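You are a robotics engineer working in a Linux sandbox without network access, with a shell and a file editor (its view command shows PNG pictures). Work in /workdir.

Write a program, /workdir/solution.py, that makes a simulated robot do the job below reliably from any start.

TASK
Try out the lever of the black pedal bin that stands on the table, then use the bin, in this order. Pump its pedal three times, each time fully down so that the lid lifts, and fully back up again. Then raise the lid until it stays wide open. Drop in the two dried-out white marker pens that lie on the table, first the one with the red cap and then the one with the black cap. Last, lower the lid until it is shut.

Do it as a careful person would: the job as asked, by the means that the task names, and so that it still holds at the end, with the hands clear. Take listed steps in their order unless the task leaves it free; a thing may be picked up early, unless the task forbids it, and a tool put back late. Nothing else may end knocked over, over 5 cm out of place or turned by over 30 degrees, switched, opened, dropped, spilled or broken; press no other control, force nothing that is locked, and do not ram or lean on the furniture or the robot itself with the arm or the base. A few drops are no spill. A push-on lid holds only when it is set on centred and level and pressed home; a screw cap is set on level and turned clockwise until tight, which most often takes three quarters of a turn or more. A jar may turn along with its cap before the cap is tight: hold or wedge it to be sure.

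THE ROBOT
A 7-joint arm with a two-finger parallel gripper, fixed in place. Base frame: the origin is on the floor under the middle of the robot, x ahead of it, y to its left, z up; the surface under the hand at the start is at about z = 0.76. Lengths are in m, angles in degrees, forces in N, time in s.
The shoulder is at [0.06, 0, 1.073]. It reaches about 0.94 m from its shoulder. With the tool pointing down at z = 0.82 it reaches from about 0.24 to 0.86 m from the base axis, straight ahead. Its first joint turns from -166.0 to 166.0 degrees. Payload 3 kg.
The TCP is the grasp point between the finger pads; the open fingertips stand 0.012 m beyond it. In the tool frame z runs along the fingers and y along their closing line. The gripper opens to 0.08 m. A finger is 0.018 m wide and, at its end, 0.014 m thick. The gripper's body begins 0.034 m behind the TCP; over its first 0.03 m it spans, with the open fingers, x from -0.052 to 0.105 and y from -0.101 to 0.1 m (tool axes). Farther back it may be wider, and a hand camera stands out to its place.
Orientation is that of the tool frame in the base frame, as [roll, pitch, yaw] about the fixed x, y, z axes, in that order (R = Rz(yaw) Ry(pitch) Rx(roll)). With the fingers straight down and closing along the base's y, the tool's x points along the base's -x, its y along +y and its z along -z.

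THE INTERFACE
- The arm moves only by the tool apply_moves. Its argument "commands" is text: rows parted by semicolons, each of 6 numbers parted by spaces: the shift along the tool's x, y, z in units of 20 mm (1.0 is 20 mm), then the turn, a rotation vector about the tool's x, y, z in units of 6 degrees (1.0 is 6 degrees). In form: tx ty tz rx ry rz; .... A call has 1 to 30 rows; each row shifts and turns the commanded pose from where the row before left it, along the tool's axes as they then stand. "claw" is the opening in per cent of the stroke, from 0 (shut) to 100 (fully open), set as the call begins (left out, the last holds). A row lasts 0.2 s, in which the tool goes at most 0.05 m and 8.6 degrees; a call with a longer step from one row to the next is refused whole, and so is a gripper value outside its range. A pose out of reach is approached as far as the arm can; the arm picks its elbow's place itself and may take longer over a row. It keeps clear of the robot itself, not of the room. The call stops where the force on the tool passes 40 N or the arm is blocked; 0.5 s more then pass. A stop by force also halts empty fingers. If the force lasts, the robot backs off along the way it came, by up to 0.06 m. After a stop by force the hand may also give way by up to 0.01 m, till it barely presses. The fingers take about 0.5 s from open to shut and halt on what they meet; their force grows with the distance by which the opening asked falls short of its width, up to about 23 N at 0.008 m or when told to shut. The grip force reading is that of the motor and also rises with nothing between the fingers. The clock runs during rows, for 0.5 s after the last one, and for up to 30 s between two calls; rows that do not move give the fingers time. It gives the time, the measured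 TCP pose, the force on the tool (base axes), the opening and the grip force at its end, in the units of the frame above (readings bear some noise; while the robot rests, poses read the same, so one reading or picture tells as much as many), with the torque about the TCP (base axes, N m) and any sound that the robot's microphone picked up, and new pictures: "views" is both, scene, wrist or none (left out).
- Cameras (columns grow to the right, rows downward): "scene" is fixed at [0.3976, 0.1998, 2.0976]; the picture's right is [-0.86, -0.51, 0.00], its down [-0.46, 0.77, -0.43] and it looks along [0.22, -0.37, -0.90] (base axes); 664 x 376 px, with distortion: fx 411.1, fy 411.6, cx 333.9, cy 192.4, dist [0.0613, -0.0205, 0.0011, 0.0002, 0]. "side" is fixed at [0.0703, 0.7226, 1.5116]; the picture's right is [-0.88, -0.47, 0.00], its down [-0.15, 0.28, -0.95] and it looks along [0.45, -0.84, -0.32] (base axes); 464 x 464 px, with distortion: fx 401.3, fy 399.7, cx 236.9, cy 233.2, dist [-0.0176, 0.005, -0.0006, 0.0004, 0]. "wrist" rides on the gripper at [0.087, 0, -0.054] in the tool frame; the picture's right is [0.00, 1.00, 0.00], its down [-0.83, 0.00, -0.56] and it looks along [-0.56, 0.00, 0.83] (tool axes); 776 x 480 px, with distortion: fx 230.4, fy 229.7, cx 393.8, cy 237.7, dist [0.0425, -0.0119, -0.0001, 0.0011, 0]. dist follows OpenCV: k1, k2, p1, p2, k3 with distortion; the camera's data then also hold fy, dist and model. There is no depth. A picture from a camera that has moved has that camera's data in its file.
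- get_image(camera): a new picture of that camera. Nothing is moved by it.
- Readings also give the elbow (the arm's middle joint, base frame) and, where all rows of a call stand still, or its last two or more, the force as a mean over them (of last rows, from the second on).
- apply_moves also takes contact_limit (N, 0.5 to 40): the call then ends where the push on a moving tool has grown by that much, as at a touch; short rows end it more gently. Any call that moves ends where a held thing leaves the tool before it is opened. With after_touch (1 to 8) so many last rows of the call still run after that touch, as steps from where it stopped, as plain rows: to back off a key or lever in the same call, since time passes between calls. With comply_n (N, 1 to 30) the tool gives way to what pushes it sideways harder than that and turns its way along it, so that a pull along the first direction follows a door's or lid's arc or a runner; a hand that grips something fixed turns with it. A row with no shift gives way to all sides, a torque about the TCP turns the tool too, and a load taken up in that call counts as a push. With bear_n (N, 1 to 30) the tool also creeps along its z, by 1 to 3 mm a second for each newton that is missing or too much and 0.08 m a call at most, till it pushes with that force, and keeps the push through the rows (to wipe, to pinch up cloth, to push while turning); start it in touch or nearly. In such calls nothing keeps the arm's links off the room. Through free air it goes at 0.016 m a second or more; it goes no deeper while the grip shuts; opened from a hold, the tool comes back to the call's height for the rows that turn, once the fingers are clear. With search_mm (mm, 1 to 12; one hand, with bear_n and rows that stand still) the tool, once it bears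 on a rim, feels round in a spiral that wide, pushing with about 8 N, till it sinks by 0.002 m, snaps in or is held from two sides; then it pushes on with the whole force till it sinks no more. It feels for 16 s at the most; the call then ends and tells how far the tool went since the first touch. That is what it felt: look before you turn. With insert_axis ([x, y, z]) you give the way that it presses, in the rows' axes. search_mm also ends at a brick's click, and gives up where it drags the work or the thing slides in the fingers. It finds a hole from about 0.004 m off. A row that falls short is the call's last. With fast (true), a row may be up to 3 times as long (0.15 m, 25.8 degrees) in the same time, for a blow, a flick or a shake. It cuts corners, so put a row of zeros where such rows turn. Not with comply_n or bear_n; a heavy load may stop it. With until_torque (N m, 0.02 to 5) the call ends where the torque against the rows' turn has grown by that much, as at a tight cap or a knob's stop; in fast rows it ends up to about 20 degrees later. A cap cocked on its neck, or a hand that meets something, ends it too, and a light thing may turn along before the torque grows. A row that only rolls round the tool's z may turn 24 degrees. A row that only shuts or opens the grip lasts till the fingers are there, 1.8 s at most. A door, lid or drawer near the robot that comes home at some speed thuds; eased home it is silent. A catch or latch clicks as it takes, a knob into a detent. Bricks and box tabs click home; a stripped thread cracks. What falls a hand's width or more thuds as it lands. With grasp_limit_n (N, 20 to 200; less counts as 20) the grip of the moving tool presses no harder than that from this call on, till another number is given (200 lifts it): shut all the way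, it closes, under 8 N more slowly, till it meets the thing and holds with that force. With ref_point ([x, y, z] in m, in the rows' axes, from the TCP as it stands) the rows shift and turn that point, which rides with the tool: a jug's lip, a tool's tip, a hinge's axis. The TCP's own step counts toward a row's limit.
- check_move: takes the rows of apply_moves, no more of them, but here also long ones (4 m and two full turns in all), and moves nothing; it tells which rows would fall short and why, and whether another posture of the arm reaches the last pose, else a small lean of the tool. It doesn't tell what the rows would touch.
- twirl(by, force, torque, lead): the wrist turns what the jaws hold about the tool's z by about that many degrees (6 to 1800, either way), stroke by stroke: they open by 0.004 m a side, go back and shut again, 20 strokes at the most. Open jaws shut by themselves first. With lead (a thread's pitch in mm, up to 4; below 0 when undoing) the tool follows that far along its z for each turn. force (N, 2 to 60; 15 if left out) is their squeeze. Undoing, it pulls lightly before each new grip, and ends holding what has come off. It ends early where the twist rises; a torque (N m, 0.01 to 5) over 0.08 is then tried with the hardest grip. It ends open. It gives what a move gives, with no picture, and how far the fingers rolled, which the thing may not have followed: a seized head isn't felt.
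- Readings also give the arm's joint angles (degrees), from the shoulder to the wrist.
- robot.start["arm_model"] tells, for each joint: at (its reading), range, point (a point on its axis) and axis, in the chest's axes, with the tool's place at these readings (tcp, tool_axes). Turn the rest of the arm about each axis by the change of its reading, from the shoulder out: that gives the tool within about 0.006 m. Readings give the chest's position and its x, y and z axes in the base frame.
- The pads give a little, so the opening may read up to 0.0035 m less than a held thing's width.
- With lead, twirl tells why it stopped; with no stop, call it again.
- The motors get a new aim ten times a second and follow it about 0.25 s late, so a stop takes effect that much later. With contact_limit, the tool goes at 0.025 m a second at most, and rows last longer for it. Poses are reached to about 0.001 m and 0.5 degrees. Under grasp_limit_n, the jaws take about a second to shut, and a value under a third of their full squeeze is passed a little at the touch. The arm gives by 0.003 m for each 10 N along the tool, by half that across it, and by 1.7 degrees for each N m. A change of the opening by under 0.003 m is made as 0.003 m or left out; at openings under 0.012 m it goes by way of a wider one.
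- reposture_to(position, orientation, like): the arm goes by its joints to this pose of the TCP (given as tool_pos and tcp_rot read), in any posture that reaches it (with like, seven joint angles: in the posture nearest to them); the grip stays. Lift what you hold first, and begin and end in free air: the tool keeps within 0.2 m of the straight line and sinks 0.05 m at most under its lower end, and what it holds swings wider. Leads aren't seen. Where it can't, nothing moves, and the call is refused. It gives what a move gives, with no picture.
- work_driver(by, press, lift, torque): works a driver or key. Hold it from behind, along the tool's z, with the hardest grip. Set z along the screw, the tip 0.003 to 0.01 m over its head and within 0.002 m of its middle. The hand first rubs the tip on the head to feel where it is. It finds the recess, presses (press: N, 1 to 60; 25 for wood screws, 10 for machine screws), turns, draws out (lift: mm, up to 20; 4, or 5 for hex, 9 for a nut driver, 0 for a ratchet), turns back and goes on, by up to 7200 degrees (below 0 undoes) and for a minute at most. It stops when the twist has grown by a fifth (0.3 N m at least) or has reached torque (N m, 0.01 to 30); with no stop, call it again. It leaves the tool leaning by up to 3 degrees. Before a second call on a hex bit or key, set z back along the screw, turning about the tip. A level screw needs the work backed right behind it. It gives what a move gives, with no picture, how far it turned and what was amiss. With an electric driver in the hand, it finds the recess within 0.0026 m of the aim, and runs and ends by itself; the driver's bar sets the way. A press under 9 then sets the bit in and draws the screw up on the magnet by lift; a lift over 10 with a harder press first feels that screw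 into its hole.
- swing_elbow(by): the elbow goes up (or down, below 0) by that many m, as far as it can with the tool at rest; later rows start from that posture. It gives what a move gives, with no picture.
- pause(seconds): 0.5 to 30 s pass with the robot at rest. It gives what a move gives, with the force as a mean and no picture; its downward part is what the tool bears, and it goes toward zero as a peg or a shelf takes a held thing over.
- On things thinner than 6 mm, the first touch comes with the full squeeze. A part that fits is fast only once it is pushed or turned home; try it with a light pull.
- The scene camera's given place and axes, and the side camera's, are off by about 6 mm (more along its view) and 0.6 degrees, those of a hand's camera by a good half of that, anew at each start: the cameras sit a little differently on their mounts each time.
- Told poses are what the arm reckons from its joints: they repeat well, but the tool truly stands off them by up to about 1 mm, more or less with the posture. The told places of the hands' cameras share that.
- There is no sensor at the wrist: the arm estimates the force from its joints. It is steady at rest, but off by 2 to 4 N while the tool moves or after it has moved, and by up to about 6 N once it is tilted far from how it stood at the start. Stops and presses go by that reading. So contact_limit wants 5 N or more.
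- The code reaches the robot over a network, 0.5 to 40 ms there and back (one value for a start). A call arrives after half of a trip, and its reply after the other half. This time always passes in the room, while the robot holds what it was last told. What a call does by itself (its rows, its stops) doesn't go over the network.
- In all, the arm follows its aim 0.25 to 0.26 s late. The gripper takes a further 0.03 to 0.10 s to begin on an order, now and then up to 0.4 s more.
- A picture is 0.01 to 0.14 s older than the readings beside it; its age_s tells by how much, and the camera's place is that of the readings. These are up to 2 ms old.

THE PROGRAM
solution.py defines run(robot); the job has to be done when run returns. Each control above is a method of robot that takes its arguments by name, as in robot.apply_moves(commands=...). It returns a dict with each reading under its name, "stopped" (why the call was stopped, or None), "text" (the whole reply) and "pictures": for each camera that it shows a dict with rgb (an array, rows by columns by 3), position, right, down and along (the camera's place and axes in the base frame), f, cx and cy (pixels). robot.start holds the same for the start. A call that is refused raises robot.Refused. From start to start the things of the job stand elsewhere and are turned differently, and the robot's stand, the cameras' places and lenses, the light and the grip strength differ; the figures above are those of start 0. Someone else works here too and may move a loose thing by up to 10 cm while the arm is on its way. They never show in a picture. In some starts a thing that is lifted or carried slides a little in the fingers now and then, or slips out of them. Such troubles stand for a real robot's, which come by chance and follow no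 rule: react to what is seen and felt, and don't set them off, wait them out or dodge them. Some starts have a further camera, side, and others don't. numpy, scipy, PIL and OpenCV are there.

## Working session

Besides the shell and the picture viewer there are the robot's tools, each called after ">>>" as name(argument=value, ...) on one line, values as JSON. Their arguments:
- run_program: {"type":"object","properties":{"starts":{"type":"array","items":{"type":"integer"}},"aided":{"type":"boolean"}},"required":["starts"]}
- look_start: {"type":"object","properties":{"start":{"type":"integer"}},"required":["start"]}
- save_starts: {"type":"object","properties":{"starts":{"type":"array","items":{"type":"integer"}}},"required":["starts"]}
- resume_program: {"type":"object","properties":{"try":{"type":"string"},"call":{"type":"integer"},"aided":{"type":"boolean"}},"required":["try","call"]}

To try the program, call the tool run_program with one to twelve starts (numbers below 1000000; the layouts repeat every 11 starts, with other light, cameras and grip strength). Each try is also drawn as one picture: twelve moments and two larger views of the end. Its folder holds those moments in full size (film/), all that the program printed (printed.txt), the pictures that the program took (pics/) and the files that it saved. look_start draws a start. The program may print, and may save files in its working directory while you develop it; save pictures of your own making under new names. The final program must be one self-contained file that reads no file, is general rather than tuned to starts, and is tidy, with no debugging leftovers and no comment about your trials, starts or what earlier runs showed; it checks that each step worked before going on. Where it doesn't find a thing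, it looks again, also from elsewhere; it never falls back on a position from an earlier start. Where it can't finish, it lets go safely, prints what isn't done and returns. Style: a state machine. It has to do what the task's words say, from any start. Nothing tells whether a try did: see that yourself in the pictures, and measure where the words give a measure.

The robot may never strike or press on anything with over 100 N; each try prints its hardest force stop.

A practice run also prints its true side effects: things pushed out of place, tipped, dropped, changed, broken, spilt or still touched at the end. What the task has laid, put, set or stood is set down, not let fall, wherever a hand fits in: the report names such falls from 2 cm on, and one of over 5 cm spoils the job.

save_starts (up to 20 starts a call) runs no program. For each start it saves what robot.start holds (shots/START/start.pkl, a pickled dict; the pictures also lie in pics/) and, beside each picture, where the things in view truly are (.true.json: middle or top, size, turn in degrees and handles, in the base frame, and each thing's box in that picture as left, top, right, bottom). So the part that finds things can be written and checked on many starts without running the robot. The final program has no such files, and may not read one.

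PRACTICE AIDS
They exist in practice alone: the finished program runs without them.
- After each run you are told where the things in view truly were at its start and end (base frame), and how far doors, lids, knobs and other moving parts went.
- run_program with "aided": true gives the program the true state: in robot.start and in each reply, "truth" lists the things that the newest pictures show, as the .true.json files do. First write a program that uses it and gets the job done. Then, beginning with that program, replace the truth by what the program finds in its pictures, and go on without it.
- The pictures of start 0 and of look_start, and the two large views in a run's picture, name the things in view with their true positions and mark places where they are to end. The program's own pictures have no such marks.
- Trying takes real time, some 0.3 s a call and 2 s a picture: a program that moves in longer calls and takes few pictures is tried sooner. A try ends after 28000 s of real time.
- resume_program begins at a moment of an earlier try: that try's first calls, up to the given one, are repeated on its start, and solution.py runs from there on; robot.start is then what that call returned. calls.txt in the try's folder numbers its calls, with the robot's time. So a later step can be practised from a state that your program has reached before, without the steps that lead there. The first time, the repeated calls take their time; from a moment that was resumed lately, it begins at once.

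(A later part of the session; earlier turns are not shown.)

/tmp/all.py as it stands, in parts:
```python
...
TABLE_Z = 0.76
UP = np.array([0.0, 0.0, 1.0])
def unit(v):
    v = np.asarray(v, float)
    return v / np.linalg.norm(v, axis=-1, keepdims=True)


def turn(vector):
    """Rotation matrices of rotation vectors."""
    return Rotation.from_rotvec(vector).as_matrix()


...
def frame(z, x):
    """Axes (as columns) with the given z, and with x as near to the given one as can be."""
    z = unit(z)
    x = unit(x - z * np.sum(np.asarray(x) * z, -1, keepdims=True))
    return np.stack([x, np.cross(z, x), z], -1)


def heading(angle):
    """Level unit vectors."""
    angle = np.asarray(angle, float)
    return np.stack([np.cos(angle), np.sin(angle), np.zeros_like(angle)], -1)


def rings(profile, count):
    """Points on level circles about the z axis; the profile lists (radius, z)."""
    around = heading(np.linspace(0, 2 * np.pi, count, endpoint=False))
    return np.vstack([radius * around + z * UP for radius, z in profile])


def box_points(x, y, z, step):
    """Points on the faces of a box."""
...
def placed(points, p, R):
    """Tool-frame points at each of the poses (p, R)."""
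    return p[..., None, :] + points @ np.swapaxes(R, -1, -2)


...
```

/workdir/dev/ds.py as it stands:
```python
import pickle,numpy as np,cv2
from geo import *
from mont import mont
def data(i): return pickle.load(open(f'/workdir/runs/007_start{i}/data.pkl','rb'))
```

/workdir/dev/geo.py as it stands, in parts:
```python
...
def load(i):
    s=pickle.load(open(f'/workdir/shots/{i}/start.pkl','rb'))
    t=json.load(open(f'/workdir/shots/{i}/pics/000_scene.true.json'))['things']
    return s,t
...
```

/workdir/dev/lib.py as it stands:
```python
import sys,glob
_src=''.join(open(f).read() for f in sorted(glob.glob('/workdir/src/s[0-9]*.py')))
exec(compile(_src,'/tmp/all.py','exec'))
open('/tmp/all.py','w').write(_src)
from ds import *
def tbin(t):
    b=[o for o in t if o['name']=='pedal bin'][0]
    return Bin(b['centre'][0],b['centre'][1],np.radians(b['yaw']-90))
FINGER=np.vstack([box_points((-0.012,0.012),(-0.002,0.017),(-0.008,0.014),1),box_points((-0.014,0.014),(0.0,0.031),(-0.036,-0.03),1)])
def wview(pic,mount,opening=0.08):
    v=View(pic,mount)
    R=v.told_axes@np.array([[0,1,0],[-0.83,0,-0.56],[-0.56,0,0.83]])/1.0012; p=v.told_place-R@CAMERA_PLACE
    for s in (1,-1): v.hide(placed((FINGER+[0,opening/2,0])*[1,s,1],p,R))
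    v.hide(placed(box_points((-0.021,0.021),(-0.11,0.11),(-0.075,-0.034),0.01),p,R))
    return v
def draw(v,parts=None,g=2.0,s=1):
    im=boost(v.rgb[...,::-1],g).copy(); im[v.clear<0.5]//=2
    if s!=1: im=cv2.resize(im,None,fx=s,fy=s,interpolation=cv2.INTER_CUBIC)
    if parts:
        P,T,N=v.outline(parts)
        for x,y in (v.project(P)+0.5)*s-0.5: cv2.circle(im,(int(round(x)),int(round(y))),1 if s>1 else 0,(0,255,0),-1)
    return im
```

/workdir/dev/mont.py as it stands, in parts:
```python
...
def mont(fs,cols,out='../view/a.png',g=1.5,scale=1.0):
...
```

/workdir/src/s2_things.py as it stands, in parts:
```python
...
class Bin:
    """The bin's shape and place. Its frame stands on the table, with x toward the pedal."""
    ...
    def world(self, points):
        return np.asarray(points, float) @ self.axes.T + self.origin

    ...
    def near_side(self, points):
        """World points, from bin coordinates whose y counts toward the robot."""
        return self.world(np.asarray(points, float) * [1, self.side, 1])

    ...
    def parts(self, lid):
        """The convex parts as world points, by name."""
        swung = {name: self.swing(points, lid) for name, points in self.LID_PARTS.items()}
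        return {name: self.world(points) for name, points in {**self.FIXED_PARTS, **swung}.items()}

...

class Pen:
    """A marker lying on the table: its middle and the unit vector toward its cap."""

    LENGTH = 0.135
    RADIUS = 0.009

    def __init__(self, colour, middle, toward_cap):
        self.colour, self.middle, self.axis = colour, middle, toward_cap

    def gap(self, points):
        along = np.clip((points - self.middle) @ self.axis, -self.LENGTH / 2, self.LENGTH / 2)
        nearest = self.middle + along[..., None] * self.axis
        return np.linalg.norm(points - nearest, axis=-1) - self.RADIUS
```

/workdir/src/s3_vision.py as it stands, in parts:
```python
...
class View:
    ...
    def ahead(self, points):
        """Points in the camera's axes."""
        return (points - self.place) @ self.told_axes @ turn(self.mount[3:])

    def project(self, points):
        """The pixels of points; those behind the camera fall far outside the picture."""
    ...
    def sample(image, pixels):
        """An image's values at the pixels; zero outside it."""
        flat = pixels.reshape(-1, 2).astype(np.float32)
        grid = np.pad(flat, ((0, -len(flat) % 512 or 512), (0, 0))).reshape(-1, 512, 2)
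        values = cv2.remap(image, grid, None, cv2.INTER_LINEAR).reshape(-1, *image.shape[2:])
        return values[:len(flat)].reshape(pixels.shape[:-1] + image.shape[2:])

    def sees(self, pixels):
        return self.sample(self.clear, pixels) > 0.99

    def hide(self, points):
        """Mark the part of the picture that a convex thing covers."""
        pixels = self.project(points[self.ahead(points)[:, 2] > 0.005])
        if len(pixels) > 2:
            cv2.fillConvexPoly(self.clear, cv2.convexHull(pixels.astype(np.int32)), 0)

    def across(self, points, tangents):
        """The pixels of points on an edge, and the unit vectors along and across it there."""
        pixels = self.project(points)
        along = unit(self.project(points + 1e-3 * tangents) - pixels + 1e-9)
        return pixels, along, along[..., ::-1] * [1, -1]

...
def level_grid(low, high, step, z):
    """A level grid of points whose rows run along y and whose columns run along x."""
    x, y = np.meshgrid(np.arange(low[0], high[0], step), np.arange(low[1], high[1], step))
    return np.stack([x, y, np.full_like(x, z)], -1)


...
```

View /workdir/view/a.png

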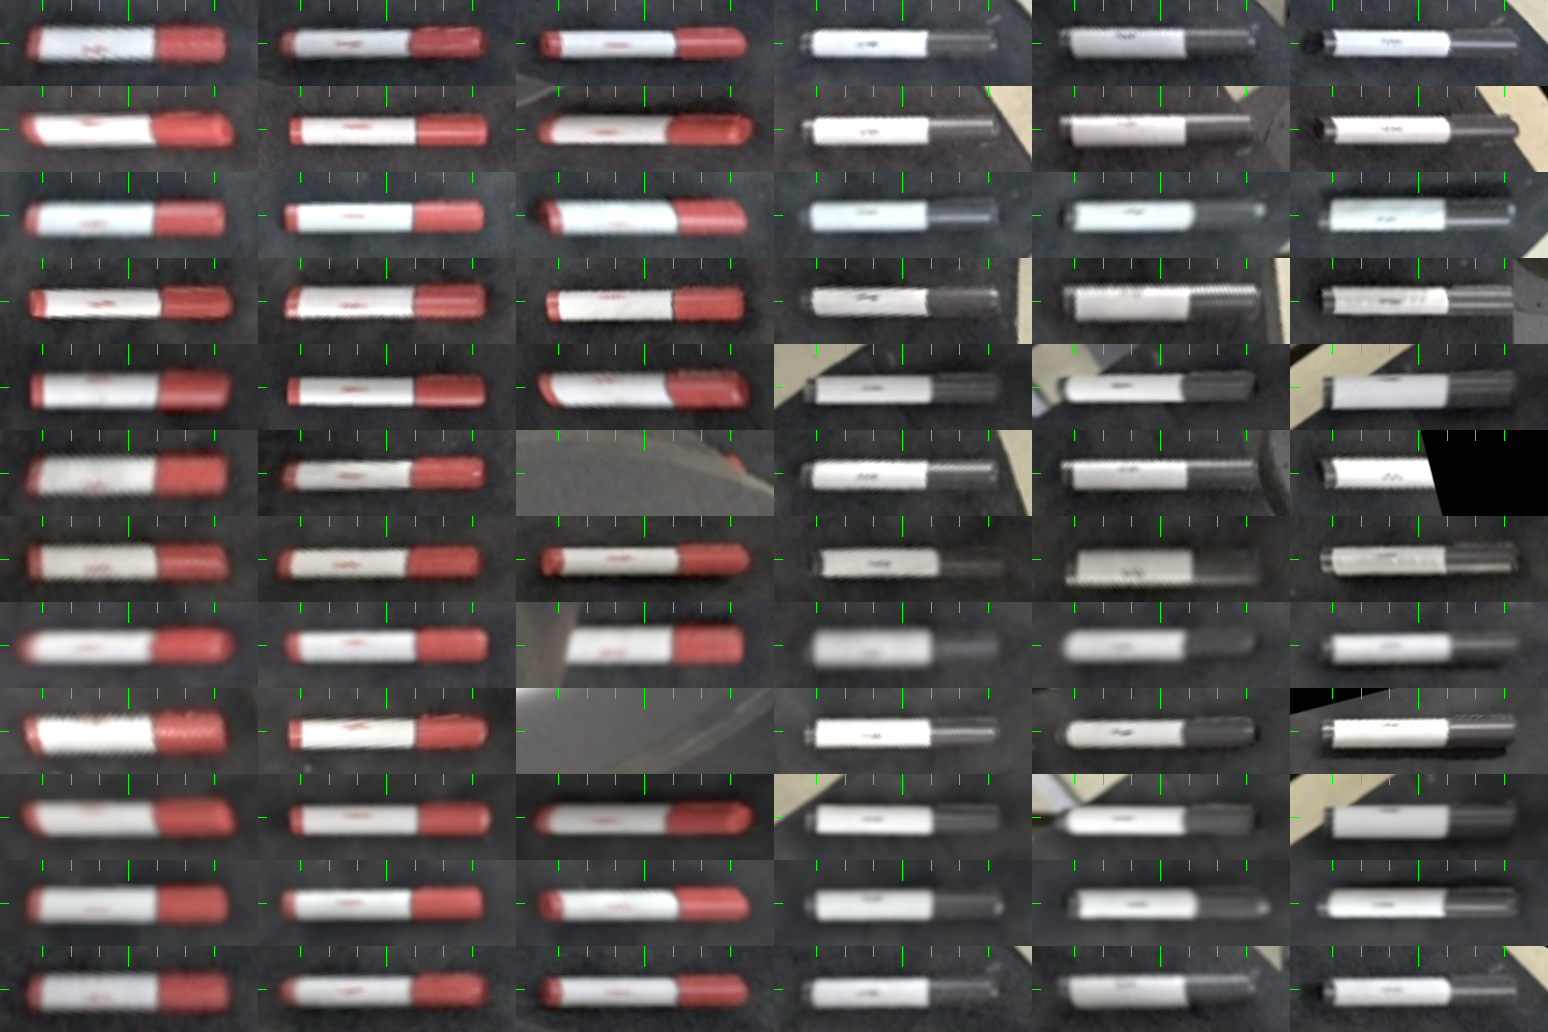

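```bash
cd /workdir && cat > src/s3b_table.py <<'E'
# ----------------------------------------------------------------------------------------------
# Seeing: the pens and the clutter on the dark cloth
# ----------------------------------------------------------------------------------------------

def over_cloth(view, bin):
    """The picture in multiples of the colour of the cloth round the bin."""
    pixels = view.project(bin.world(rings([(r, 0.0) for r in np.arange(0.15, 0.45, 0.02)], 90)))
    colours = view.sample(view.rgb, pixels[view.sees(pixels)])
    if len(colours) < 50:
        colours = view.rgb.reshape(-1, 3)
    greys = colours.mean(1)
    cloth = colours[greys <= 1.6 * np.percentile(greys, 30)]
    return view.rgb / np.maximum(np.median(cloth, 0), 4).astype(np.float32)


def behind_bin(view, bin, lid, points):
    """Which of the points the bin hides."""
    cover = view.cover(bin.parts(lid).values())
    touch = np.sum((bin.origin - view.place)[:2] ** 2) - Bin.RADIUS ** 2
    beyond = np.sum((points - view.place)[..., :2] ** 2, -1) > touch
    return beyond & (view.sample(cover, view.project(points)) > 0)


def pens_in(view, bin, lid):
    """The pens that one picture shows, each with a score from 0 to 1."""
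    step, relative = 0.003, over_cloth(view, bin)
    grid = level_grid(bin.origin - 0.66, bin.origin + 0.66, step, TABLE_Z + Pen.RADIUS)
    pixels = view.project(grid)
    hidden = ~view.sees(pixels) | behind_bin(view, bin, lid, grid)
    white = np.where(hidden, 0, view.sample(relative.min(2), pixels))
    x, y = np.meshgrid(*[np.arange(-20, 21) * step] * 2)
    angles, scores = np.radians(np.arange(0, 180, 7.5)), []
    for angle in angles:
        u, v = x * np.cos(angle) + y * np.sin(angle), y * np.cos(angle) - x * np.sin(angle)
        means = []
        for at_u, at_v, half_u, half_v in [(0.017, 0, 0.017, 0.005), (0, 0.022, 0.036, 0.004),
                                           (0.052, 0, 0.006, 0.007)]:
            box = np.float32((abs(u - at_u) <= half_u) & (abs(v - at_v) <= half_v))
            means.append([cv2.filter2D(white, -1, b / b.sum()) for b in (box, box[::-1, ::-1])])
        barrel, flanks, ends = np.array(means)
        around = np.maximum(ends.max(0), 0.7 * flanks.min(0) + 0.3 * flanks.max(0))
        scores.append((barrel.min(0) - around) / (barrel.max(0) + 1.5))
    best, angle = np.max(scores, 0), angles[np.argmax(scores, 0)]
    peaks = (best == ndimage.maximum_filter(best, 7)) & (best > 0.3)
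    pens = [trace_pen(view, relative, spot, a) for spot, a in zip(grid[peaks], angle[peaks])]
    return [(pen, score) for pen, score in zip(pens, best[peaks]) if pen]


def trace_pen(view, relative, spot, angle):
    """The pen whose white barrel lies about here, or None if what lies here is no pen."""
    patch = level_grid((-0.09, -0.024), (0.0901, 0.0241), 0.001, 0.0)
    u, v = patch[..., 0], patch[..., 1]
    for _ in range(4):
        axes = turn(angle * UP)
        colours = view.sample(relative, view.project(spot + patch @ axes.T))
        white = colours.min(2)
        level = np.median(white[(abs(u) < 0.03) & (abs(v) < 0.005)])
        weight = np.clip((white - 1) / max(level - 1, 1) * 4 - 1.5, 0, 1)
        middle = weight * (abs(u) < 0.028) * (abs(v) < 0.018) + 1e-9
        slope, aside = np.polyfit(u.ravel(), v.ravel(), 1, w=np.sqrt(middle.ravel()))
        barrel = (weight[abs(v[:, 0]) < 0.006].mean(0) > 0.7) & (abs(u[0]) < 0.052)
        if not barrel.any():
            return None
        ends = u[0][barrel][[0, -1]]
        spot, angle = spot + axes @ [ends.mean(), aside, 0], angle + np.clip(slope, -0.1, 0.1)
    slant = abs(unit(spot - view.place) @ axes)
    width = middle.sum() / 55 * 0.001 * slant[2] / np.hypot(slant[1], slant[2])
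    if not (0.068 < ends[1] - ends[0] < 0.092 and 0.012 < width < 0.023):
        return None
    caps = [(abs(u - 0.064 * way) < 0.016) & (abs(v) < 0.008) for way in (1, -1)]
    red = [np.mean(colours[cap, 0] - colours[cap, 1:].max(1)) / level for cap in caps]
    if max(red) > 0.2:
        colour, way = "red", (1, -1)[np.argmax(red)]
    else:
        near_end = (abs(abs(u) - 0.058) < 0.006) & (abs(v) < 0.008)
        sheen = [np.mean(white[near_end & (u * way > 0)]) for way in (1, -1)]
        colour, way = "black", (1, -1)[np.argmax(sheen)]
    return Pen(colour, spot + way * Pen.BARREL_OFFSET * axes[:, 0], way * axes[:, 0])


def find_pens(views, bin, lid):
    """The pen of each colour that the pictures agree on most, by colour."""
    seen = [(pen, score, np.linalg.norm(pen.middle - view.place))
            for view in views for pen, score in pens_in(view, bin, lid)]
    pens = {}
    for colour in {pen.colour for pen, _, _ in seen}:
        own = [entry for entry in seen if entry[0].colour == colour]
        groups = [[e for e in own if np.linalg.norm(e[0].barrel - pen.barrel) < 0.02]
                  for pen, _, _ in own]
        group = max(groups, key=lambda entries: sum(score for _, score, _ in entries))
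        pen = max(group, key=lambda entry: entry[1] / entry[2])[0]
        way = 1 if sum(other.axis @ pen.axis * score for other, score, _ in group) > 0 else -1
        pens[colour] = Pen(colour, pen.barrel + way * Pen.BARREL_OFFSET * pen.axis, way * pen.axis)
    return pens


class Clutter:
    """The space near the bin that other things may take up: all that no picture shows clear."""

    STEP = 0.005
    TALLEST = 0.16
    LOW, HIGH = np.array([-0.6, -0.35, 0.0]), np.array([0.6, 0.6, 0.25])

    def __init__(self, views, bin, lid, pens):
        self.bin = bin
        lines = [np.arange(a, b, self.STEP) for a, b in zip(self.LOW, self.HIGH)]
        local = np.stack(np.meshgrid(*lines, indexing="ij"), -1)
        cells = bin.near_side(local)
        taken = local[..., 2] < self.TALLEST
        for view in views:
            dark = cv2.GaussianBlur(over_cloth(view, bin), (0, 0), 0.8).max(2) < 1.7
            patches, _ = ndimage.label(dark)
            dark &= np.bincount(patches.ravel())[patches] > 1500
            known = [pen.hull() for pen in pens] + [bin.parts(lid)["pedal"]]
            clear = np.maximum(dark, view.cover(known, margin=3)) * view.clear
            points = cells[taken]
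            taken[taken] = ((view.sample(clear, view.project(points)) < 0.5)
                            | behind_bin(view, bin, lid, points))
        taken &= (self.table_top(~taken[..., 0]) & (bin.gap(cells[:, :, 0], 0) > 0.02))[..., None]
        taken = ndimage.binary_opening(taken, np.ones((2, 2, 1)))
        taken = ndimage.binary_propagation(taken * (local[..., 2] < 0.06), mask=taken)
        self.taken = np.logical_or.accumulate(taken[..., ::-1], 2)[..., ::-1]
        self.field = self.STEP * (ndimage.distance_transform_edt(~self.taken)
                                  - ndimage.distance_transform_edt(self.taken))

    @staticmethod
    def table_top(cloth):
        """The table's extent, without its very edge, from the cells where cloth was seen."""
        patches, _ = ndimage.label(ndimage.binary_opening(cloth, np.ones((9, 9))))
        largest = patches == 1 + np.argmax(np.bincount(patches.ravel(), minlength=2)[1:])
        corners = cv2.boxPoints(cv2.minAreaRect(np.argwhere(largest.T).astype(np.float32)))
        top = cv2.fillConvexPoly(np.zeros(cloth.shape, np.uint8), corners.astype(np.int32), 1)
        return ndimage.binary_erosion(top, iterations=3, border_value=1)

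    def gap(self, points):
        local = self.bin.local(points) * [1, self.bin.side, 1]
        index = np.moveaxis((local - self.LOW) / self.STEP, -1, 0)
        near = ndimage.map_coordinates(self.field, index, order=1, mode="nearest")
        near += np.maximum(local[..., 2] - self.HIGH[2], 0)
        inside = np.minimum(local - self.LOW, self.HIGH - local)[..., 0]
        return np.minimum(near, np.maximum(inside, local[..., 2] - self.TALLEST))


E
python3 - <<'E'
s=open('/workdir/src/s3_vision.py').read()
a=s.index('    def hide(self'); b=s.index('    def across(')
s=s[:a]+'''    def cover(self, things, margin=0):
        """An image that is 1 where convex things, each given by its points, are in view."""
        image = np.zeros(self.grey.shape, np.float32)
        for points in things:
            pixels = self.project(points[self.ahead(points)[:, 2] > 0.005])
            if len(pixels) > 2:
                cv2.fillConvexPoly(image, cv2.convexHull(np.int32(pixels.round())), 1)
        return cv2.dilate(image, np.ones((2 * margin + 1,) * 2))

'''+s[b:]
open('/workdir/src/s3_vision.py','w').write(s)
s=open('/workdir/src/s2_things.py').read()
a=s.index('class Pen:')
s=s[:a]+'''class Pen:
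    """A marker lying on the table: its middle and the unit vector toward its cap."""

    LENGTH = 0.135
    RADIUS = 0.009
    BARREL_OFFSET = 0.0205

    def __init__(self, colour, middle, toward_cap):
        self.colour, self.middle, self.axis = colour, middle, toward_cap
        self.barrel = middle - self.BARREL_OFFSET * toward_cap

    def hull(self):
        ends = rings([(self.RADIUS + 0.002, end * self.LENGTH / 2) for end in (-1, 1)], 8)
        return self.middle + ends @ frame(self.axis, UP).T

    def gap(self, points):
        along = np.clip((points - self.middle) @ self.axis, -self.LENGTH / 2, self.LENGTH / 2)
        nearest = self.middle + along[..., None] * self.axis
        return np.linalg.norm(points - nearest, axis=-1) - self.RADIUS


'''
open('/workdir/src/s2_things.py','w').write(s)
s=open('/workdir/dev/lib.py').read()
s=s.replace('''    for s in (1,-1): v.hide(placed((FINGER+[0,opening/2,0])*[1,s,1],p,R))
    v.hide(placed(box_points((-0.021,0.021),(-0.11,0.11),(-0.075,-0.034),0.01),p,R))
''','''    v.clear-=v.cover([placed((FINGER+[0,opening/2,0])*[1,s,1],p,R) for s in (1,-1)]+[placed(box_points((-0.021,0.021),(-0.11,0.11),(-0.075,-0.034),0.01),p,R)])
''').replace("sorted(glob.glob('/workdir/src/s[0-9]*.py'))","ORDER").replace("import sys,glob","import sys,glob,os\nORDER=[f for f in ['/workdir/src/%s.py'%n for n in ('s1_geometry','s2_things','s3_vision','s3b_table','s4_arm','s5_plans','s6_job')] if os.path.exists(f)]")
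s+='''
def tpens(t): return [(np.array(o['centre']),heading(np.radians(o['yaw']))) for o in t if o['name']=='marker pen']
'''
open('/workdir/dev/lib.py','w').write(s)
E
printf '\n\n' >> src/s3_vision.py
cd dev && cat > t5.py <<'E'
from lib import *
import time
M=pickle.load(open('mounts.pkl','rb'))
for i in range(12):
    d=data(i); B=tbin(d['truth']); T=tpens(d['truth']); t0=time.time()
    V=[wview(p,M[i]) for p in [d['start']['wrist']]+d['views'][:4]]
    row=[]
    for k,v in enumerate(V):
        r=[]
        for p,s in pens_in(v,B,0):
            e=[np.linalg.norm(p.barrel-(c-0.0205*a)) for c,a in T]; j=int(np.argmin(e)); c,a=T[j]
            if e[j]<0.02: r.append('%s%.2f(%.1f %.1f %.0f)'%(p.colour[0],s,(p.barrel-c+0.0205*a)@a*1e3,(p.barrel-c)@np.cross(UP,a)*1e3,np.degrees(np.arctan2(np.cross(a,p.axis)[2],a@p.axis))))
            else: r.append('FALSE %s%.2f %s'%(p.colour[0],s,B.local(p.barrel)[:2].round(2)))
        row.append(' '.join(sorted(r)))
    print(i,' | '.join(row),round(time.time()-t0,1))
E
python3 t5.py
```

```text
0 FALSE r0.32 [-0.6  -0.02] b0.63(-1.3 0.0 1) r0.64(-0.9 -0.1 -0) | FALSE b0.36 [-0.54  0.13] FALSE b0.43 [-0.6  -0.09] b0.65(-3.2 -0.0 1) r0.64(-1.7 0.4 -0) | FALSE b0.38 [0.29 0.04] FALSE b0.41 [0.03 0.51] FALSE b0.49 [0.37 0.31] FALSE b0.50 [0.31 0.32] FALSE b0.56 [-0.62  0.06] b0.64(-2.4 -1.2 0) r0.65(-4.4 -0.5 0) | FALSE b0.35 [ 0.67 -0.38] FALSE b0.36 [-0.06  0.42] FALSE b0.37 [-0.43  0.36] FALSE b0.46 [-0.54  0.3 ] FALSE b0.51 [-0.45  0.52] b0.63(1.8 -0.2 0) r0.31(5.1 0.8 -4) r0.57(1.6 -0.2 -0) r0.58(1.6 -0.3 -1) r0.62(1.5 -0.2 -0) | FALSE b0.31 [-0.59 -0.08] FALSE b0.34 [-0.36  0.26] FALSE b0.35 [-0.57 -0.  ] FALSE b0.37 [-0.42  0.36] FALSE b0.43 [ 0.25 -0.48] FALSE r0.42 [-0.31  0.5 ] b0.67(3.9 0.7 1) r0.63(6.9 1.1 0) 10.5
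1 FALSE b0.31 [-0.6  -0.01] FALSE b0.31 [0.22 0.67] FALSE b0.33 [ 0.26 -0.27] FALSE b0.37 [-0.65 -0.05] FALSE b0.43 [-0.54 -0.1 ] b0.67(-1.4 0.4 0) r0.56(-4.7 0.7 1) r0.62(-5.2 0.7 0) | FALSE b0.31 [0.33 0.62] FALSE b0.32 [0.48 0.36] FALSE b0.35 [-0.59  0.05] FALSE b0.41 [-0.53 -0.15] FALSE b0.44 [-0.55 -0.12] FALSE b0.47 [0.39 0.05] FALSE b0.49 [0.08 0.58] FALSE b0.60 [0.19 0.58] b0.66(-1.9 0.7 -0) r0.57(-4.3 1.0 1) r0.64(-4.6 1.0 -0) | FALSE b0.31 [0.   0.47] FALSE b0.35 [0.59 0.38] FALSE b0.45 [-0.59  0.05] FALSE b0.51 [0.32 0.35] FALSE b0.59 [-0.46  0.43] b0.57(-1.7 -0.3 0) b0.67(-2.0 -0.3 0) r0.69(0.5 1.5 0) | FALSE b0.35 [-0.62  0.03] FALSE b0.36 [0.5  0.18] FALSE b0.57 [0.25 0.34] FALSE r0.49 [-0.63  0.05] b0.66(2.2 -0.0 0) r0.54(-4.8 0.9 -3) r0.62(-4.6 1.5 0) | FALSE b0.36 [-0.4   0.58] FALSE b0.36 [-0.4   0.58] b0.72(3.4 1.0 -0) r0.56(-15.4 1.6 1) 11.4
2 FALSE b0.31 [0.48 0.35] FALSE b0.37 [-0.76 -0.1 ] FALSE b0.40 [-0.76 -0.1 ] FALSE r0.53 [-0.83  0.04] FALSE r0.63 [-0.87  0.02] b0.31(-1.3 1.4 -0) b0.66(-1.9 1.4 -1) r0.65(-3.0 2.2 -0) r0.65(-3.5 2.2 -0) | FALSE r0.61 [-0.87  0.02] b0.57(-3.3 0.8 -1) b0.66(-3.1 0.8 -1) r0.66(-3.0 2.6 0) | FALSE b0.30 [0.16 0.47] FALSE b0.38 [-0.61  0.03] FALSE b0.45 [0.33 0.35] FALSE b0.56 [0.08 0.7 ] b0.67(1.9 0.7 -1) r0.65(-1.8 1.2 -0) r0.65(-1.9 1.2 -0) | FALSE b0.33 [-0.15  0.56] FALSE b0.50 [-0.48  0.39] FALSE b0.53 [-0.48  0.4 ] FALSE b0.58 [-0.47  0.4 ] FALSE b0.62 [-0.68  0.07] b0.30(2.2 -0.2 -178) b0.60(-0.2 -0.6 5) b0.61(-1.1 0.3 -1) r0.30(2.4 1.0 3) r0.65(1.4 1.5 -0) | FALSE b0.32 [-0.46  0.4 ] b0.62(-5.8 1.9 -1) r0.51(3.9 1.8 13) r0.57(1.8 3.5 -1) 11.8
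3 FALSE b0.54 [-0.64  0.07] FALSE r0.32 [-0.58 -0.01] FALSE r0.33 [-0.61 -0.03] b0.65(-1.8 1.9 0) r0.57(2.2 0.3 -1) r0.58(2.5 0.3 -1) r0.64(2.3 0.4 -1) | FALSE b0.31 [0.21 0.5 ] FALSE b0.34 [-0.73 -0.1 ] b0.61(-3.2 0.3 -0) b0.64(-2.8 0.3 -0) r0.66(2.5 1.8 0) | FALSE b0.32 [-0.51 -0.02] FALSE b0.35 [0.02 0.34] FALSE b0.37 [-0.58 -0.01] FALSE b0.40 [0.3  0.04] FALSE b0.42 [-0.57 -0.01] FALSE b0.45 [0.03 0.5 ] FALSE b0.47 [0.06 0.52] FALSE b0.49 [0.37 0.3 ] FALSE b0.61 [0.07 0.69] b0.62(0.5 0.5 -1) r0.61(-1.5 1.1 -1) r0.65(-1.7 1.1 -1) | FALSE b0.34 [0.05 0.34] FALSE b0.37 [0.02 0.34] FALSE b0.39 [-0.42  0.35] FALSE b0.45 [-0.42  0.37] b0.58(1.9 -0.2 -0) b0.63(1.6 -0.2 0) r0.66(-0.2 2.8 -1) | FALSE b0.31 [-0.57 -0.01] FALSE b0.45 [-0.41  0.37] FALSE r0.38 [-0.31  0.49] b0.47(-0.7 -1.4 -5) r0.65(2.7 2.2 -1) 11.8
4 FALSE b0.36 [ 0.15 -0.42] FALSE b0.43 [-0.61  0.03] FALSE b0.44 [-0.59  0.07] b0.66(-0.5 2.1 180) r0.71(0.3 6.5 -0) | FALSE b0.42 [-0.27  0.27] FALSE b0.42 [0.47 0.36] FALSE b0.45 [ 0.26 -0.27] FALSE b0.45 [-0.46  0.02] FALSE r0.65 [-0.88  0.02] b0.71(0.1 1.9 180) r0.72(0.7 3.8 -2) r0.73(0.4 3.7 1) | FALSE b0.32 [0.55 0.38] FALSE b0.33 [-0.61  0.04] FALSE b0.38 [0.15 0.48] FALSE b0.44 [-0.62  0.08] FALSE b0.51 [0.32 0.36] FALSE b0.65 [-0.42  0.27] b0.44(3.2 2.4 -174) b0.62(-5.9 0.3 -179) r0.64(-0.8 3.5 1) r0.68(-1.2 3.5 -2) r0.69(-0.8 3.7 1) | FALSE b0.34 [0.41 0.23] FALSE b0.43 [0.26 0.34] FALSE b0.50 [-0.09  0.45] FALSE r0.31 [-0.19  0.53] b0.66(-5.0 1.5 -177) r0.70(-3.0 3.1 -2) r0.71(-4.0 2.9 1) r0.74(-4.0 2.8 0) | FALSE b0.31 [-0.47  0.17] FALSE b0.42 [-0.48  0.4 ] FALSE b0.47 [ 0.53 -0.14] b0.61(5.5 2.0 177) b0.67(5.6 1.8 2) r0.64(-3.2 1.0 -1) 11.8
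5 FALSE b0.31 [-0.55 -0.06] b0.63(-1.4 0.1 1) b0.68(-1.8 0.2 -0) r0.61(-0.3 1.0 -0) | FALSE b0.36 [-0.44 -0.1 ] FALSE b0.43 [-0.6  -0.11] FALSE r0.31 [0.54 0.29] b0.70(-2.6 0.8 0) r0.64(-1.8 1.7 -1) | FALSE b0.31 [0.18 0.41] FALSE b0.43 [-0.02  0.51] FALSE b0.43 [0.3  0.04] FALSE b0.46 [0.02 0.5 ] FALSE b0.51 [0.3  0.31] FALSE b0.51 [0.37 0.3 ] b0.68(-0.7 0.3 -0) r0.68(-3.3 1.1 -1) |  | FALSE b0.30 [-0.57 -0.01] FALSE b0.40 [-0.41  0.37] FALSE b0.42 [-0.43  0.35] FALSE r0.41 [-0.31  0.49] b0.59(1.4 -0.5 9) b0.67(1.6 0.3 0) 10.3
6 FALSE b0.32 [-0.69 -0.08] FALSE b0.33 [-0.32 -0.48] FALSE b0.34 [-0.63  0.  ] FALSE b0.37 [-0.63  0.01] FALSE b0.38 [-0.65  0.01] FALSE r0.32 [-0.61 -0.  ] FALSE r0.34 [-0.57 -0.01] b0.64(2.7 3.9 -1) r0.65(-2.5 0.3 0) | FALSE b0.42 [-0.47 -0.21] FALSE b0.42 [-0.47 -0.21] b0.60(5.4 2.3 -0) b0.65(4.6 2.3 -1) r0.67(0.2 2.2 -0) | FALSE b0.30 [0.19 0.41] FALSE b0.31 [0.12 0.44] FALSE b0.33 [0.07 0.52] FALSE b0.40 [-0.57 -0.06] FALSE b0.41 [-0.61  0.1 ] FALSE b0.43 [0.31 0.04] FALSE b0.44 [-0.    0.54] FALSE b0.44 [-0.57 -0.01] FALSE b0.44 [0.03 0.49] FALSE b0.51 [0.07 0.52] FALSE b0.51 [0.31 0.3 ] FALSE b0.52 [0.38 0.3 ] b0.65(2.0 6.5 -0) r0.69(-6.4 2.4 -0) | FALSE b0.39 [-0.43  0.35] FALSE r0.31 [0.55 0.12] b0.34(-0.6 -0.6 5) b0.65(-0.6 0.6 -1) r0.65(3.6 0.3 -0) | FALSE b0.35 [-0.73 -0.12] FALSE b0.41 [-0.41  0.37] FALSE b0.45 [ 0.28 -0.49] FALSE r0.43 [-0.31  0.49] b0.57(-3.1 4.0 -8) r0.54(11.7 1.2 1) r0.61(12.1 1.2 -1) 11.2
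7 FALSE b0.33 [0.52 0.27] FALSE b0.36 [-0.72 -0.18] FALSE r0.53 [-0.83 -0.06] b0.63(-1.8 -0.8 0) r0.62(-1.6 0.9 -0) | FALSE b0.36 [-0.47 -0.25] FALSE b0.36 [0.49 0.4 ] FALSE b0.39 [0.31 0.03] b0.64(-0.3 1.9 -0) r0.63(-6.0 1.2 0) | FALSE b0.31 [0.07 0.55] FALSE b0.32 [-0.52 -0.06] FALSE b0.35 [-0.57 -0.09] FALSE b0.35 [-0.61  0.07] FALSE b0.36 [0.08 0.41] FALSE b0.42 [-0.57 -0.04] FALSE b0.43 [0.07 0.41] FALSE b0.46 [0.37 0.27] FALSE b0.48 [0.06 0.51] FALSE b0.50 [0.01 0.38] b0.64(-5.0 -0.2 -1) r0.59(-0.7 0.5 -0) r0.66(-0.8 0.5 -1) | FALSE b0.39 [-0.43  0.32] b0.63(2.0 1.0 -1) r0.66(3.2 0.3 -0) | FALSE b0.31 [-0.4   0.35] b0.61(9.3 1.0 -1) r0.53(-3.0 2.5 1) 10.4
8 FALSE b0.32 [0.52 0.27] FALSE r0.48 [-0.82 -0.06] FALSE r0.53 [-0.78 -0.04] FALSE r0.58 [-0.83 -0.06] b0.64(-1.7 0.9 -0) r0.62(-1.4 2.3 -1) | FALSE b0.40 [-0.47 -0.24] b0.65(-0.2 1.2 -0) r0.65(-3.1 2.3 -1) | FALSE b0.31 [-0.02  0.49] FALSE b0.32 [0.15 0.39] FALSE b0.33 [0.06 0.49] FALSE b0.35 [-0.51 -0.06] FALSE b0.36 [0.01 0.47] FALSE b0.38 [-0.49  0.36] FALSE b0.38 [-0.6  -0.05] FALSE b0.39 [0.07 0.41] FALSE b0.43 [-0.57 -0.04] FALSE b0.46 [0.01 0.38] FALSE b0.48 [0.37 0.27] FALSE b0.54 [-0.48  0.4 ] FALSE b0.55 [-0.52  0.37] b0.65(-4.7 1.4 -1) r0.66(0.2 1.8 -1) | FALSE b0.30 [-0.46  0.33] FALSE b0.30 [0.8 0.1] FALSE b0.31 [0.8 0.1] FALSE b0.45 [-0.43  0.32] FALSE b0.57 [-0.77 -0.15] FALSE r0.40 [-0.82 -0.06] FALSE r0.41 [-0.81 -0.06] b0.65(1.1 -0.7 -1) | FALSE b0.36 [-0.36  0.22] FALSE b0.37 [-0.43  0.32] FALSE r0.30 [-0.72 -0.11] b0.59(-11.9 1.2 -175) b0.65(7.6 -0.3 -0) b0.68(-14.0 2.0 -0) 10.2
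9 FALSE b0.31 [-0.58 -0.01] FALSE b0.31 [0.48 0.35] FALSE b0.42 [0.48 0.35] b0.65(0.1 2.8 1) r0.62(-1.2 0.8 -0) | FALSE b0.32 [-0.59 -0.01] FALSE b0.32 [0.51 0.37] FALSE b0.35 [-0.64 -0.05] FALSE b0.37 [0.48 0.36] FALSE b0.38 [-0.52 -0.15] FALSE b0.42 [-0.54 -0.12] FALSE b0.42 [0.13 0.55] FALSE b0.43 [-0.54 -0.12] FALSE b0.43 [0.19 0.58] FALSE b0.55 [0.08 0.58] FALSE b0.64 [0.19 0.58] b0.68(0.6 2.2 1) r0.66(-3.0 1.2 -0) | FALSE b0.31 [-0.59  0.03] FALSE b0.32 [-0.55  0.04] FALSE b0.36 [0.59 0.38] FALSE b0.45 [-0.59  0.05] FALSE b0.51 [0.33 0.36] FALSE b0.69 [-0.46  0.44] FALSE r0.31 [0.48 0.22] b0.69(-4.9 2.3 1) r0.68(1.7 2.1 -0) | FALSE b0.30 [-0.48  0.2 ] FALSE b0.40 [-0.08  0.56] FALSE b0.42 [-0.16  0.56] FALSE b0.51 [-0.3   0.47] FALSE r0.31 [-0.59  0.12] FALSE r0.42 [-0.62  0.05] b0.68(-5.6 2.3 -179) r0.58(-5.7 2.2 -1) r0.65(-5.4 2.3 -0) | FALSE b0.33 [0.46 0.21] FALSE b0.36 [-0.45  0.43] FALSE b0.36 [-0.46  0.43] FALSE b0.37 [-0.4   0.58] FALSE b0.51 [-0.07  0.45] FALSE b0.57 [ 0.61 -0.34] FALSE r0.38 [-0.45  0.42] b0.67(8.2 0.6 0) r0.52(-19.6 1.3 -1) r0.56(-19.5 1.3 -0) 11.6
10 FALSE b0.39 [-0.71 -0.15] FALSE b0.47 [0.24 0.56] FALSE r0.55 [-0.82 -0.03] b0.67(2.1 0.2 -0) r0.58(-3.3 0.7 -0) r0.64(-3.6 0.7 -0) | FALSE b0.38 [-0.47 -0.21] b0.66(0.7 1.6 -0) r0.58(-1.2 0.9 -0) r0.66(-0.8 0.8 0) | FALSE b0.37 [0.3  0.04] FALSE b0.40 [-0.57 -0.  ] FALSE b0.43 [-0.6  -0.01] FALSE b0.45 [0.37 0.31] FALSE b0.48 [0.03 0.5 ] b0.64(4.5 1.3 0) r0.57(-3.6 0.1 -0) r0.65(-3.8 0.0 0) | FALSE b0.37 [-0.43  0.35] FALSE b0.39 [-0.74 -0.11] FALSE r0.51 [-0.82 -0.03] b0.65(-2.1 1.3 0) r0.65(3.6 0.7 -0) | FALSE b0.35 [-0.4   0.38] FALSE b0.36 [-0.42  0.35] FALSE b0.43 [ 0.26 -0.49] FALSE r0.38 [-0.31  0.5 ] b0.63(-10.2 0.4 0) r0.53(7.2 1.8 10) r0.62(5.6 2.7 -0) 11.3
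11 FALSE b0.33 [-0.54  0.12] FALSE b0.36 [0.08 0.61] b0.63(-0.9 1.5 -0) r0.64(0.3 0.9 1) | FALSE b0.40 [-0.6  -0.09] FALSE b0.57 [0.21 0.55] b0.66(-2.0 2.0 -1) r0.66(0.2 1.6 -0) | FALSE b0.32 [0.16 0.43] FALSE b0.36 [0.14 0.43] FALSE b0.47 [0.3  0.32] FALSE b0.49 [0.37 0.31] b0.65(-2.6 0.2 -0) r0.55(-5.3 1.6 4) r0.64(-3.6 0.7 -0) r0.65(-4.0 0.6 0) | FALSE b0.36 [ 0.67 -0.38] FALSE b0.38 [-0.43  0.36] FALSE b0.55 [-0.45  0.52] b0.64(2.4 1.2 -1) r0.59(2.0 0.9 0) r0.66(2.3 0.8 0) | FALSE b0.32 [-0.4   0.38] FALSE b0.33 [-0.68 -0.09] FALSE b0.35 [-0.42  0.35] FALSE b0.47 [ 0.34 -0.48] b0.67(3.6 0.9 -1) r0.62(5.8 0.9 -0) 11.9
```

```bash
cd /workdir && python3 - <<'E'
s=open('/workdir/src/s3b_table.py').read()
a=s.index('def pens_in('); b=s.index('class Clutter:')
s=s[:a]+'''def white_bars(white, step):
    """How much each place looks like the middle of a white barrel on dark cloth, and its angle."""
    x, y = np.meshgrid(*[np.arange(-20, 21) * step] * 2)
    angles, scores = np.radians(np.arange(0, 180, 10)), []
    for angle in angles:
        u, v = x * np.cos(angle) + y * np.sin(angle), y * np.cos(angle) - x * np.sin(angle)
        means = []
        for at_u, at_v, half_u, half_v in [(0.017, 0, 0.017, 0.005), (0, 0.022, 0.036, 0.004),
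                                           (0.052, 0, 0.006, 0.007)]:
            box = np.float32((abs(u - at_u) <= half_u) & (abs(v - at_v) <= half_v))
            means.append([cv2.filter2D(white, -1, b / b.sum()) for b in (box, box[::-1, ::-1])])
        barrel, flanks, ends = np.array(means)
        around = np.maximum(ends.max(0), 0.7 * flanks.min(0) + 0.3 * flanks.max(0))
        scores.append((barrel.min(0) - around) / (barrel.max(0) + 1.5))
    return np.max(scores, 0), angles[np.argmax(scores, 0)]


def trace_pen(view, relative, spot, angle):
    """The pen whose white barrel lies about here and its likeness (0..1), or None."""
    patch = level_grid((-0.09, -0.03), (0.0901, 0.0301), 0.001, 0.0)
    u, v = patch[..., 0], patch[..., 1]
    core = (abs(u) < 0.03) & (abs(v) < 0.005)
    for _ in range(4):
        axes = turn(angle * UP)
        colours = view.sample(relative, view.project(spot + patch @ axes.T))
        white = colours.min(2)
        level = np.median(white[core])
        weight = np.clip((white - 1) / max(level - 1, 1) * 4 - 1.5, 0, 1)
        middle = weight * (abs(u) < 0.028) * (abs(v) < 0.016) + 1e-9
        slope, aside = np.polyfit(u.ravel(), v.ravel(), 1, w=np.sqrt(middle.ravel()))
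        barrel = (weight[abs(v[:, 0]) < 0.006].mean(0) > 0.7) & (abs(u[0]) < 0.052)
        if not barrel.any():
            return None
        ends = u[0][barrel][[0, -1]]
        spot, angle = spot + axes @ [ends.mean(), aside, 0], angle + np.clip(slope, -0.1, 0.1)
    slant = abs(unit(spot - view.place) @ axes)
    width = middle.sum() / 55 * 0.001 * slant[2] / np.hypot(slant[1], slant[2])
    if not (0.068 < ends[1] - ends[0] < 0.092 and 0.012 < width < 0.023 and level > 3.5):
        return None
    caps = [(abs(u - 0.064 * way) < 0.016) & (abs(v) < 0.008) for way in (1, -1)]
    red = [np.mean(colours[cap, 0] - colours[cap, 1:].max(1)) / level for cap in caps]
    sheen = [np.mean(np.minimum(white, 2.5)[cap & (abs(u) < 0.07)]) for cap in caps]
    colour = "red" if max(red) > 0.2 else "black"
    toward_cap = axes[:, 0] * (1, -1)[np.argmax(red if colour == "red" else sheen)]
    alone = np.mean(colours.max(2)[(abs(v) > 0.019) & (abs(u) < 0.06)] < 1.9)
    even = np.mean(abs(colours[core] / level - 1) < 0.3)
    return Pen(colour, spot, toward_cap), alone * even


def find_pens(views, bin, lid, middle, span):
    """Pens within the span of a place, as (score, pen), with the likeliest first."""
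    step = 0.003
    grid = level_grid(middle - span, middle + span, step, TABLE_Z + Pen.RADIUS)
    relatives = [over_cloth(view, bin) for view in views]
    whites, sights = [], []
    for view, relative in zip(views, relatives):
        pixels, ray = view.project(grid), view.place - grid
        seen = view.sees(pixels) & ~behind_bin(view, bin, lid, grid) & (unit(ray)[..., 2] > 0.5)
        whites.append(np.where(seen, view.sample(relative.min(2), pixels), np.inf))
        sights.append(ndimage.minimum_filter(seen, 21) * unit(ray)[..., 2] ** 2 / ray[..., 2])
    scores, angles = white_bars(np.nan_to_num(np.min(whites, 0), posinf=0), step)
    found = []
    for peak in zip(*np.nonzero((scores == ndimage.maximum_filter(scores, 11)) & (scores > 0.3))):
        traces = [(sight[peak], trace_pen(view, relative, grid[peak], angles[peak]))
                  for view, relative, sight in zip(views, relatives, sights) if sight[peak] > 0]
        good = [(sight, *trace) for sight, trace in traces if trace]
        if good:
            likeness = sum(sight * like for sight, _, like in good) / sum(s for s, _ in traces)
            pen = max(good, key=lambda entry: entry[0])[1]
            found.append((scores[peak] * likeness, pen))
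    return sorted(found, key=lambda entry: -entry[0])


'''+s[b:]
open('/workdir/src/s3b_table.py','w').write(s)
s=open('/workdir/src/s2_things.py').read()
s=s.replace('''"""A marker lying on the table: its middle and the unit vector toward its cap."""''','''"""A marker on the table: the middle of its white barrel and the unit vector toward its cap."""''')
s=s.replace('''    def __init__(self, colour, middle, toward_cap):
        self.colour, self.middle, self.axis = colour, middle, toward_cap
        self.barrel = middle - self.BARREL_OFFSET * toward_cap
''','''    def __init__(self, colour, barrel, toward_cap):
        self.colour, self.barrel, self.axis = colour, barrel, toward_cap
        self.middle = barrel + self.BARREL_OFFSET * toward_cap
''')
open('/workdir/src/s2_things.py','w').write(s)
E
cd dev && cat > t5.py <<'E'
from lib import *
import time
M=pickle.load(open('mounts.pkl','rb'))
for i in range(12):
    d=data(i); B=tbin(d['truth']); T=tpens(d['truth']); t0=time.time()
    V=[wview(p,M[i]) for p in [d['start']['wrist']]+d['views'][:4]]
    row=[]
    for use in ([0,1,2,3,4],[1,2],[1]):
        r=[]
        for s,p in find_pens([V[k] for k in use],B,0,B.near_side([0,0.15,0]),0.55):
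            e=[np.linalg.norm(p.barrel-(c-0.0205*a)) for c,a in T]; j=int(np.argmin(e)); c,a=T[j]
            if e[j]<0.02: r.append('%s%.2f(%.0f %.0f %.0f)'%(p.colour[0],s,(p.barrel-c+0.0205*a)@a*1e3,(p.barrel-c)@np.cross(UP,a)*1e3,np.degrees(np.arctan2(np.cross(a,p.axis)[2],a@p.axis))))
            elif s>0.1: r.append('F %s%.2f %s'%(p.colour[0],s,B.local(p.barrel)[:2].round(2)))
        row.append(' '.join(r))
    print(i,' | '.join(row),round(time.time()-t0,1))
E
python3 t5.py
```

```text
0 r0.64(-5 -0 0) b0.63(-3 -0 1) F b0.21 [ 0.31 -0.32] F b0.17 [0.38 0.31] | r0.65(-5 -0 0) b0.63(-3 -0 1) F b0.30 [0.38 0.31] F b0.12 [0.31 0.32] F b0.11 [0.32 0.07] | b0.64(-3 -0 1) r0.63(-2 0 -0) F b0.30 [0.38 0.31] 4.0
1 b0.67(-2 1 -0) r0.61(0 2 0) F b0.33 [0.22 0.68] | b0.64(-2 1 -0) r0.63(1 2 0) F b0.11 [0.33 0.35] | b0.65(-2 1 -0) r0.64(-4 1 -0) 4.7
2 r0.64(-2 1 -0) b0.62(-3 1 -1) | b0.65(-3 1 -1) r0.65(-2 1 -0) F b0.20 [0.25 0.1 ] F b0.11 [0.27 0.11] F b0.11 [0.33 0.35] | b0.66(-3 1 -1) r0.65(-3 3 0) F b0.21 [0.25 0.1 ] 4.1
3 r0.64(2 2 0) b0.51(-3 0 -0) F b0.18 [0.38 0.3 ] F b0.10 [-0.42  0.39] | r0.63(2 2 0) b0.61(-3 0 -0) F b0.30 [0.38 0.3 ] F b0.22 [0.31 0.06] F b0.21 [0.3  0.04] F b0.13 [0.3  0.31] F b0.11 [-0.42  0.39] | r0.62(3 2 0) b0.61(-3 0 -0) F b0.29 [0.38 0.3 ] F b0.22 [0.31 0.06] F b0.11 [-0.42  0.39] 4.6
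4 r0.67(-1 4 1) b0.42(1 2 180) F b0.16 [-0.48  0.43] | r0.65(-1 4 1) r0.58(-1 3 -2) b0.52(-0 2 180) F b0.16 [-0.48  0.43] F b0.11 [0.32 0.36] | r0.73(0 4 0) b0.53(0 2 180) F b0.23 [0.25 0.11] F b0.16 [-0.48  0.43] 4.4
5 b0.67(-1 0 -0) r0.64(-3 1 -1) F b0.12 [0.38 0.3 ] | r0.66(-3 1 -1) b0.65(-3 1 -2) F b0.21 [0.31 0.06] F b0.12 [0.33 0.06] F b0.12 [0.3  0.31] F b0.12 [0.37 0.3 ] | r0.69(-1 2 -0) b0.67(-3 1 0) F b0.30 [0.38 0.3 ] F b0.21 [0.32 0.06] F b0.11 [-0.42  0.39] 4.0
6 r0.66(-7 2 -0) b0.51(5 2 -0) F b0.18 [0.38 0.3 ] | r0.66(-7 2 -0) b0.65(5 2 -0) F b0.31 [0.38 0.3 ] F b0.21 [0.31 0.05] F b0.13 [0.31 0.3 ] F b0.10 [-0.42  0.39] | r0.65(-0 2 -1) b0.64(5 2 -0) F b0.31 [0.38 0.3 ] F b0.22 [0.31 0.05] F b0.10 [-0.42  0.39] 4.2
7 r0.64(-1 1 -1) b0.63(2 1 -1) | b0.63(-5 -0 -1) r0.63(-1 1 -1) F b0.25 [0.38 0.28] F b0.19 [0.29 0.01] F b0.12 [0.07 0.51] F b0.10 [0.32 0.03] | r0.62(-6 1 0) b0.61(-1 2 -0) F b0.19 [0.29 0.01] F b0.19 [0.31 0.03] 4.2
8 b0.61(-0 1 -0) r0.60(0 2 -1) | r0.62(0 2 -1) b0.61(-0 1 -0) F b0.29 [0.38 0.28] F b0.13 [0.31 0.28] | b0.64(-1 1 -0) r0.64(-3 2 -1) F b0.29 [0.38 0.28] 4.0
9 r0.67(2 2 -0) b0.52(1 2 1) | r0.68(2 2 -0) b0.53(1 2 1) | r0.64(-3 1 -0) b0.60(1 2 1) F b0.14 [-0.46  0.44] F b0.11 [0.13 0.55] 4.3
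10 r0.65(-4 0 0) b0.64(0 2 -0) | r0.66(-4 0 0) b0.66(0 2 -0) F b0.18 [0.29 0.05] F b0.11 [0.38 0.31] F b0.11 [0.31 0.31] | b0.68(0 2 -0) r0.66(-1 1 0) F b0.20 [0.31 0.06] 3.9
11 r0.66(-3 1 0) b0.64(-2 2 -1) F b0.18 [0.38 0.31] | r0.68(-3 1 -0) b0.63(-2 2 -1) F b0.12 [0.37 0.31] | r0.65(0 2 -0) b0.65(-2 2 -1) F b0.20 [0.3  0.05] 4.0
```

```bash
cd /workdir/dev && cat > t6.py <<'E'
from lib import *
import time
M=pickle.load(open('mounts.pkl','rb')); ims=[]; out={}
for i in range(11):
    d=data(i); B=tbin(d['truth']); T=tpens(d['truth']); t0=time.time()
    V=[wview(p,M[i]) for p in [d['start']['wrist']]+d['views'][:4]]
    pens=[Pen('x',c-0.0205*a,a) for c,a in T]
    C=Clutter(V,B,0,pens); print(i,round(time.time()-t0,1))
    h=C.taken.sum(2).T[::-1]*C.STEP
    im=cv2.applyColorMap(np.uint8(np.clip(h/0.16,0,1)*255),cv2.COLORMAP_JET); im[h==0]=0
    im=cv2.resize(im,None,fx=2.5,fy=2.5,interpolation=cv2.INTER_NEAREST)
    f=lambda p:(int((p[0]+0.6)*500),int((0.6-p[1])*500))
    cv2.circle(im,f((0,0)),62,(255,255,255)); cv2.rectangle(im,f((0.128,-0.046)),f((0.175,0.046)),(255,255,255))
    for p in pens: cv2.line(im,f(B.local(p.middle-0.067*p.axis)),f(B.local(p.middle+0.067*p.axis)),(255,255,255),3)
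    cv2.putText(im,str(i),(280,330),0,1,(255,255,255)); ims.append(im)
    C.field=C.field.astype(np.float32); out[i]=(C.field,)
pickle.dump(out,open('clut.pkl','wb'))
mont(ims,3)
E
python3 t6.py
```

```text
0 1.5
1 1.4
2 1.3
3 1.3
4 1.4
5 1.3
6 1.4
7 1.4
8 1.6
9 1.7
10 1.7
```

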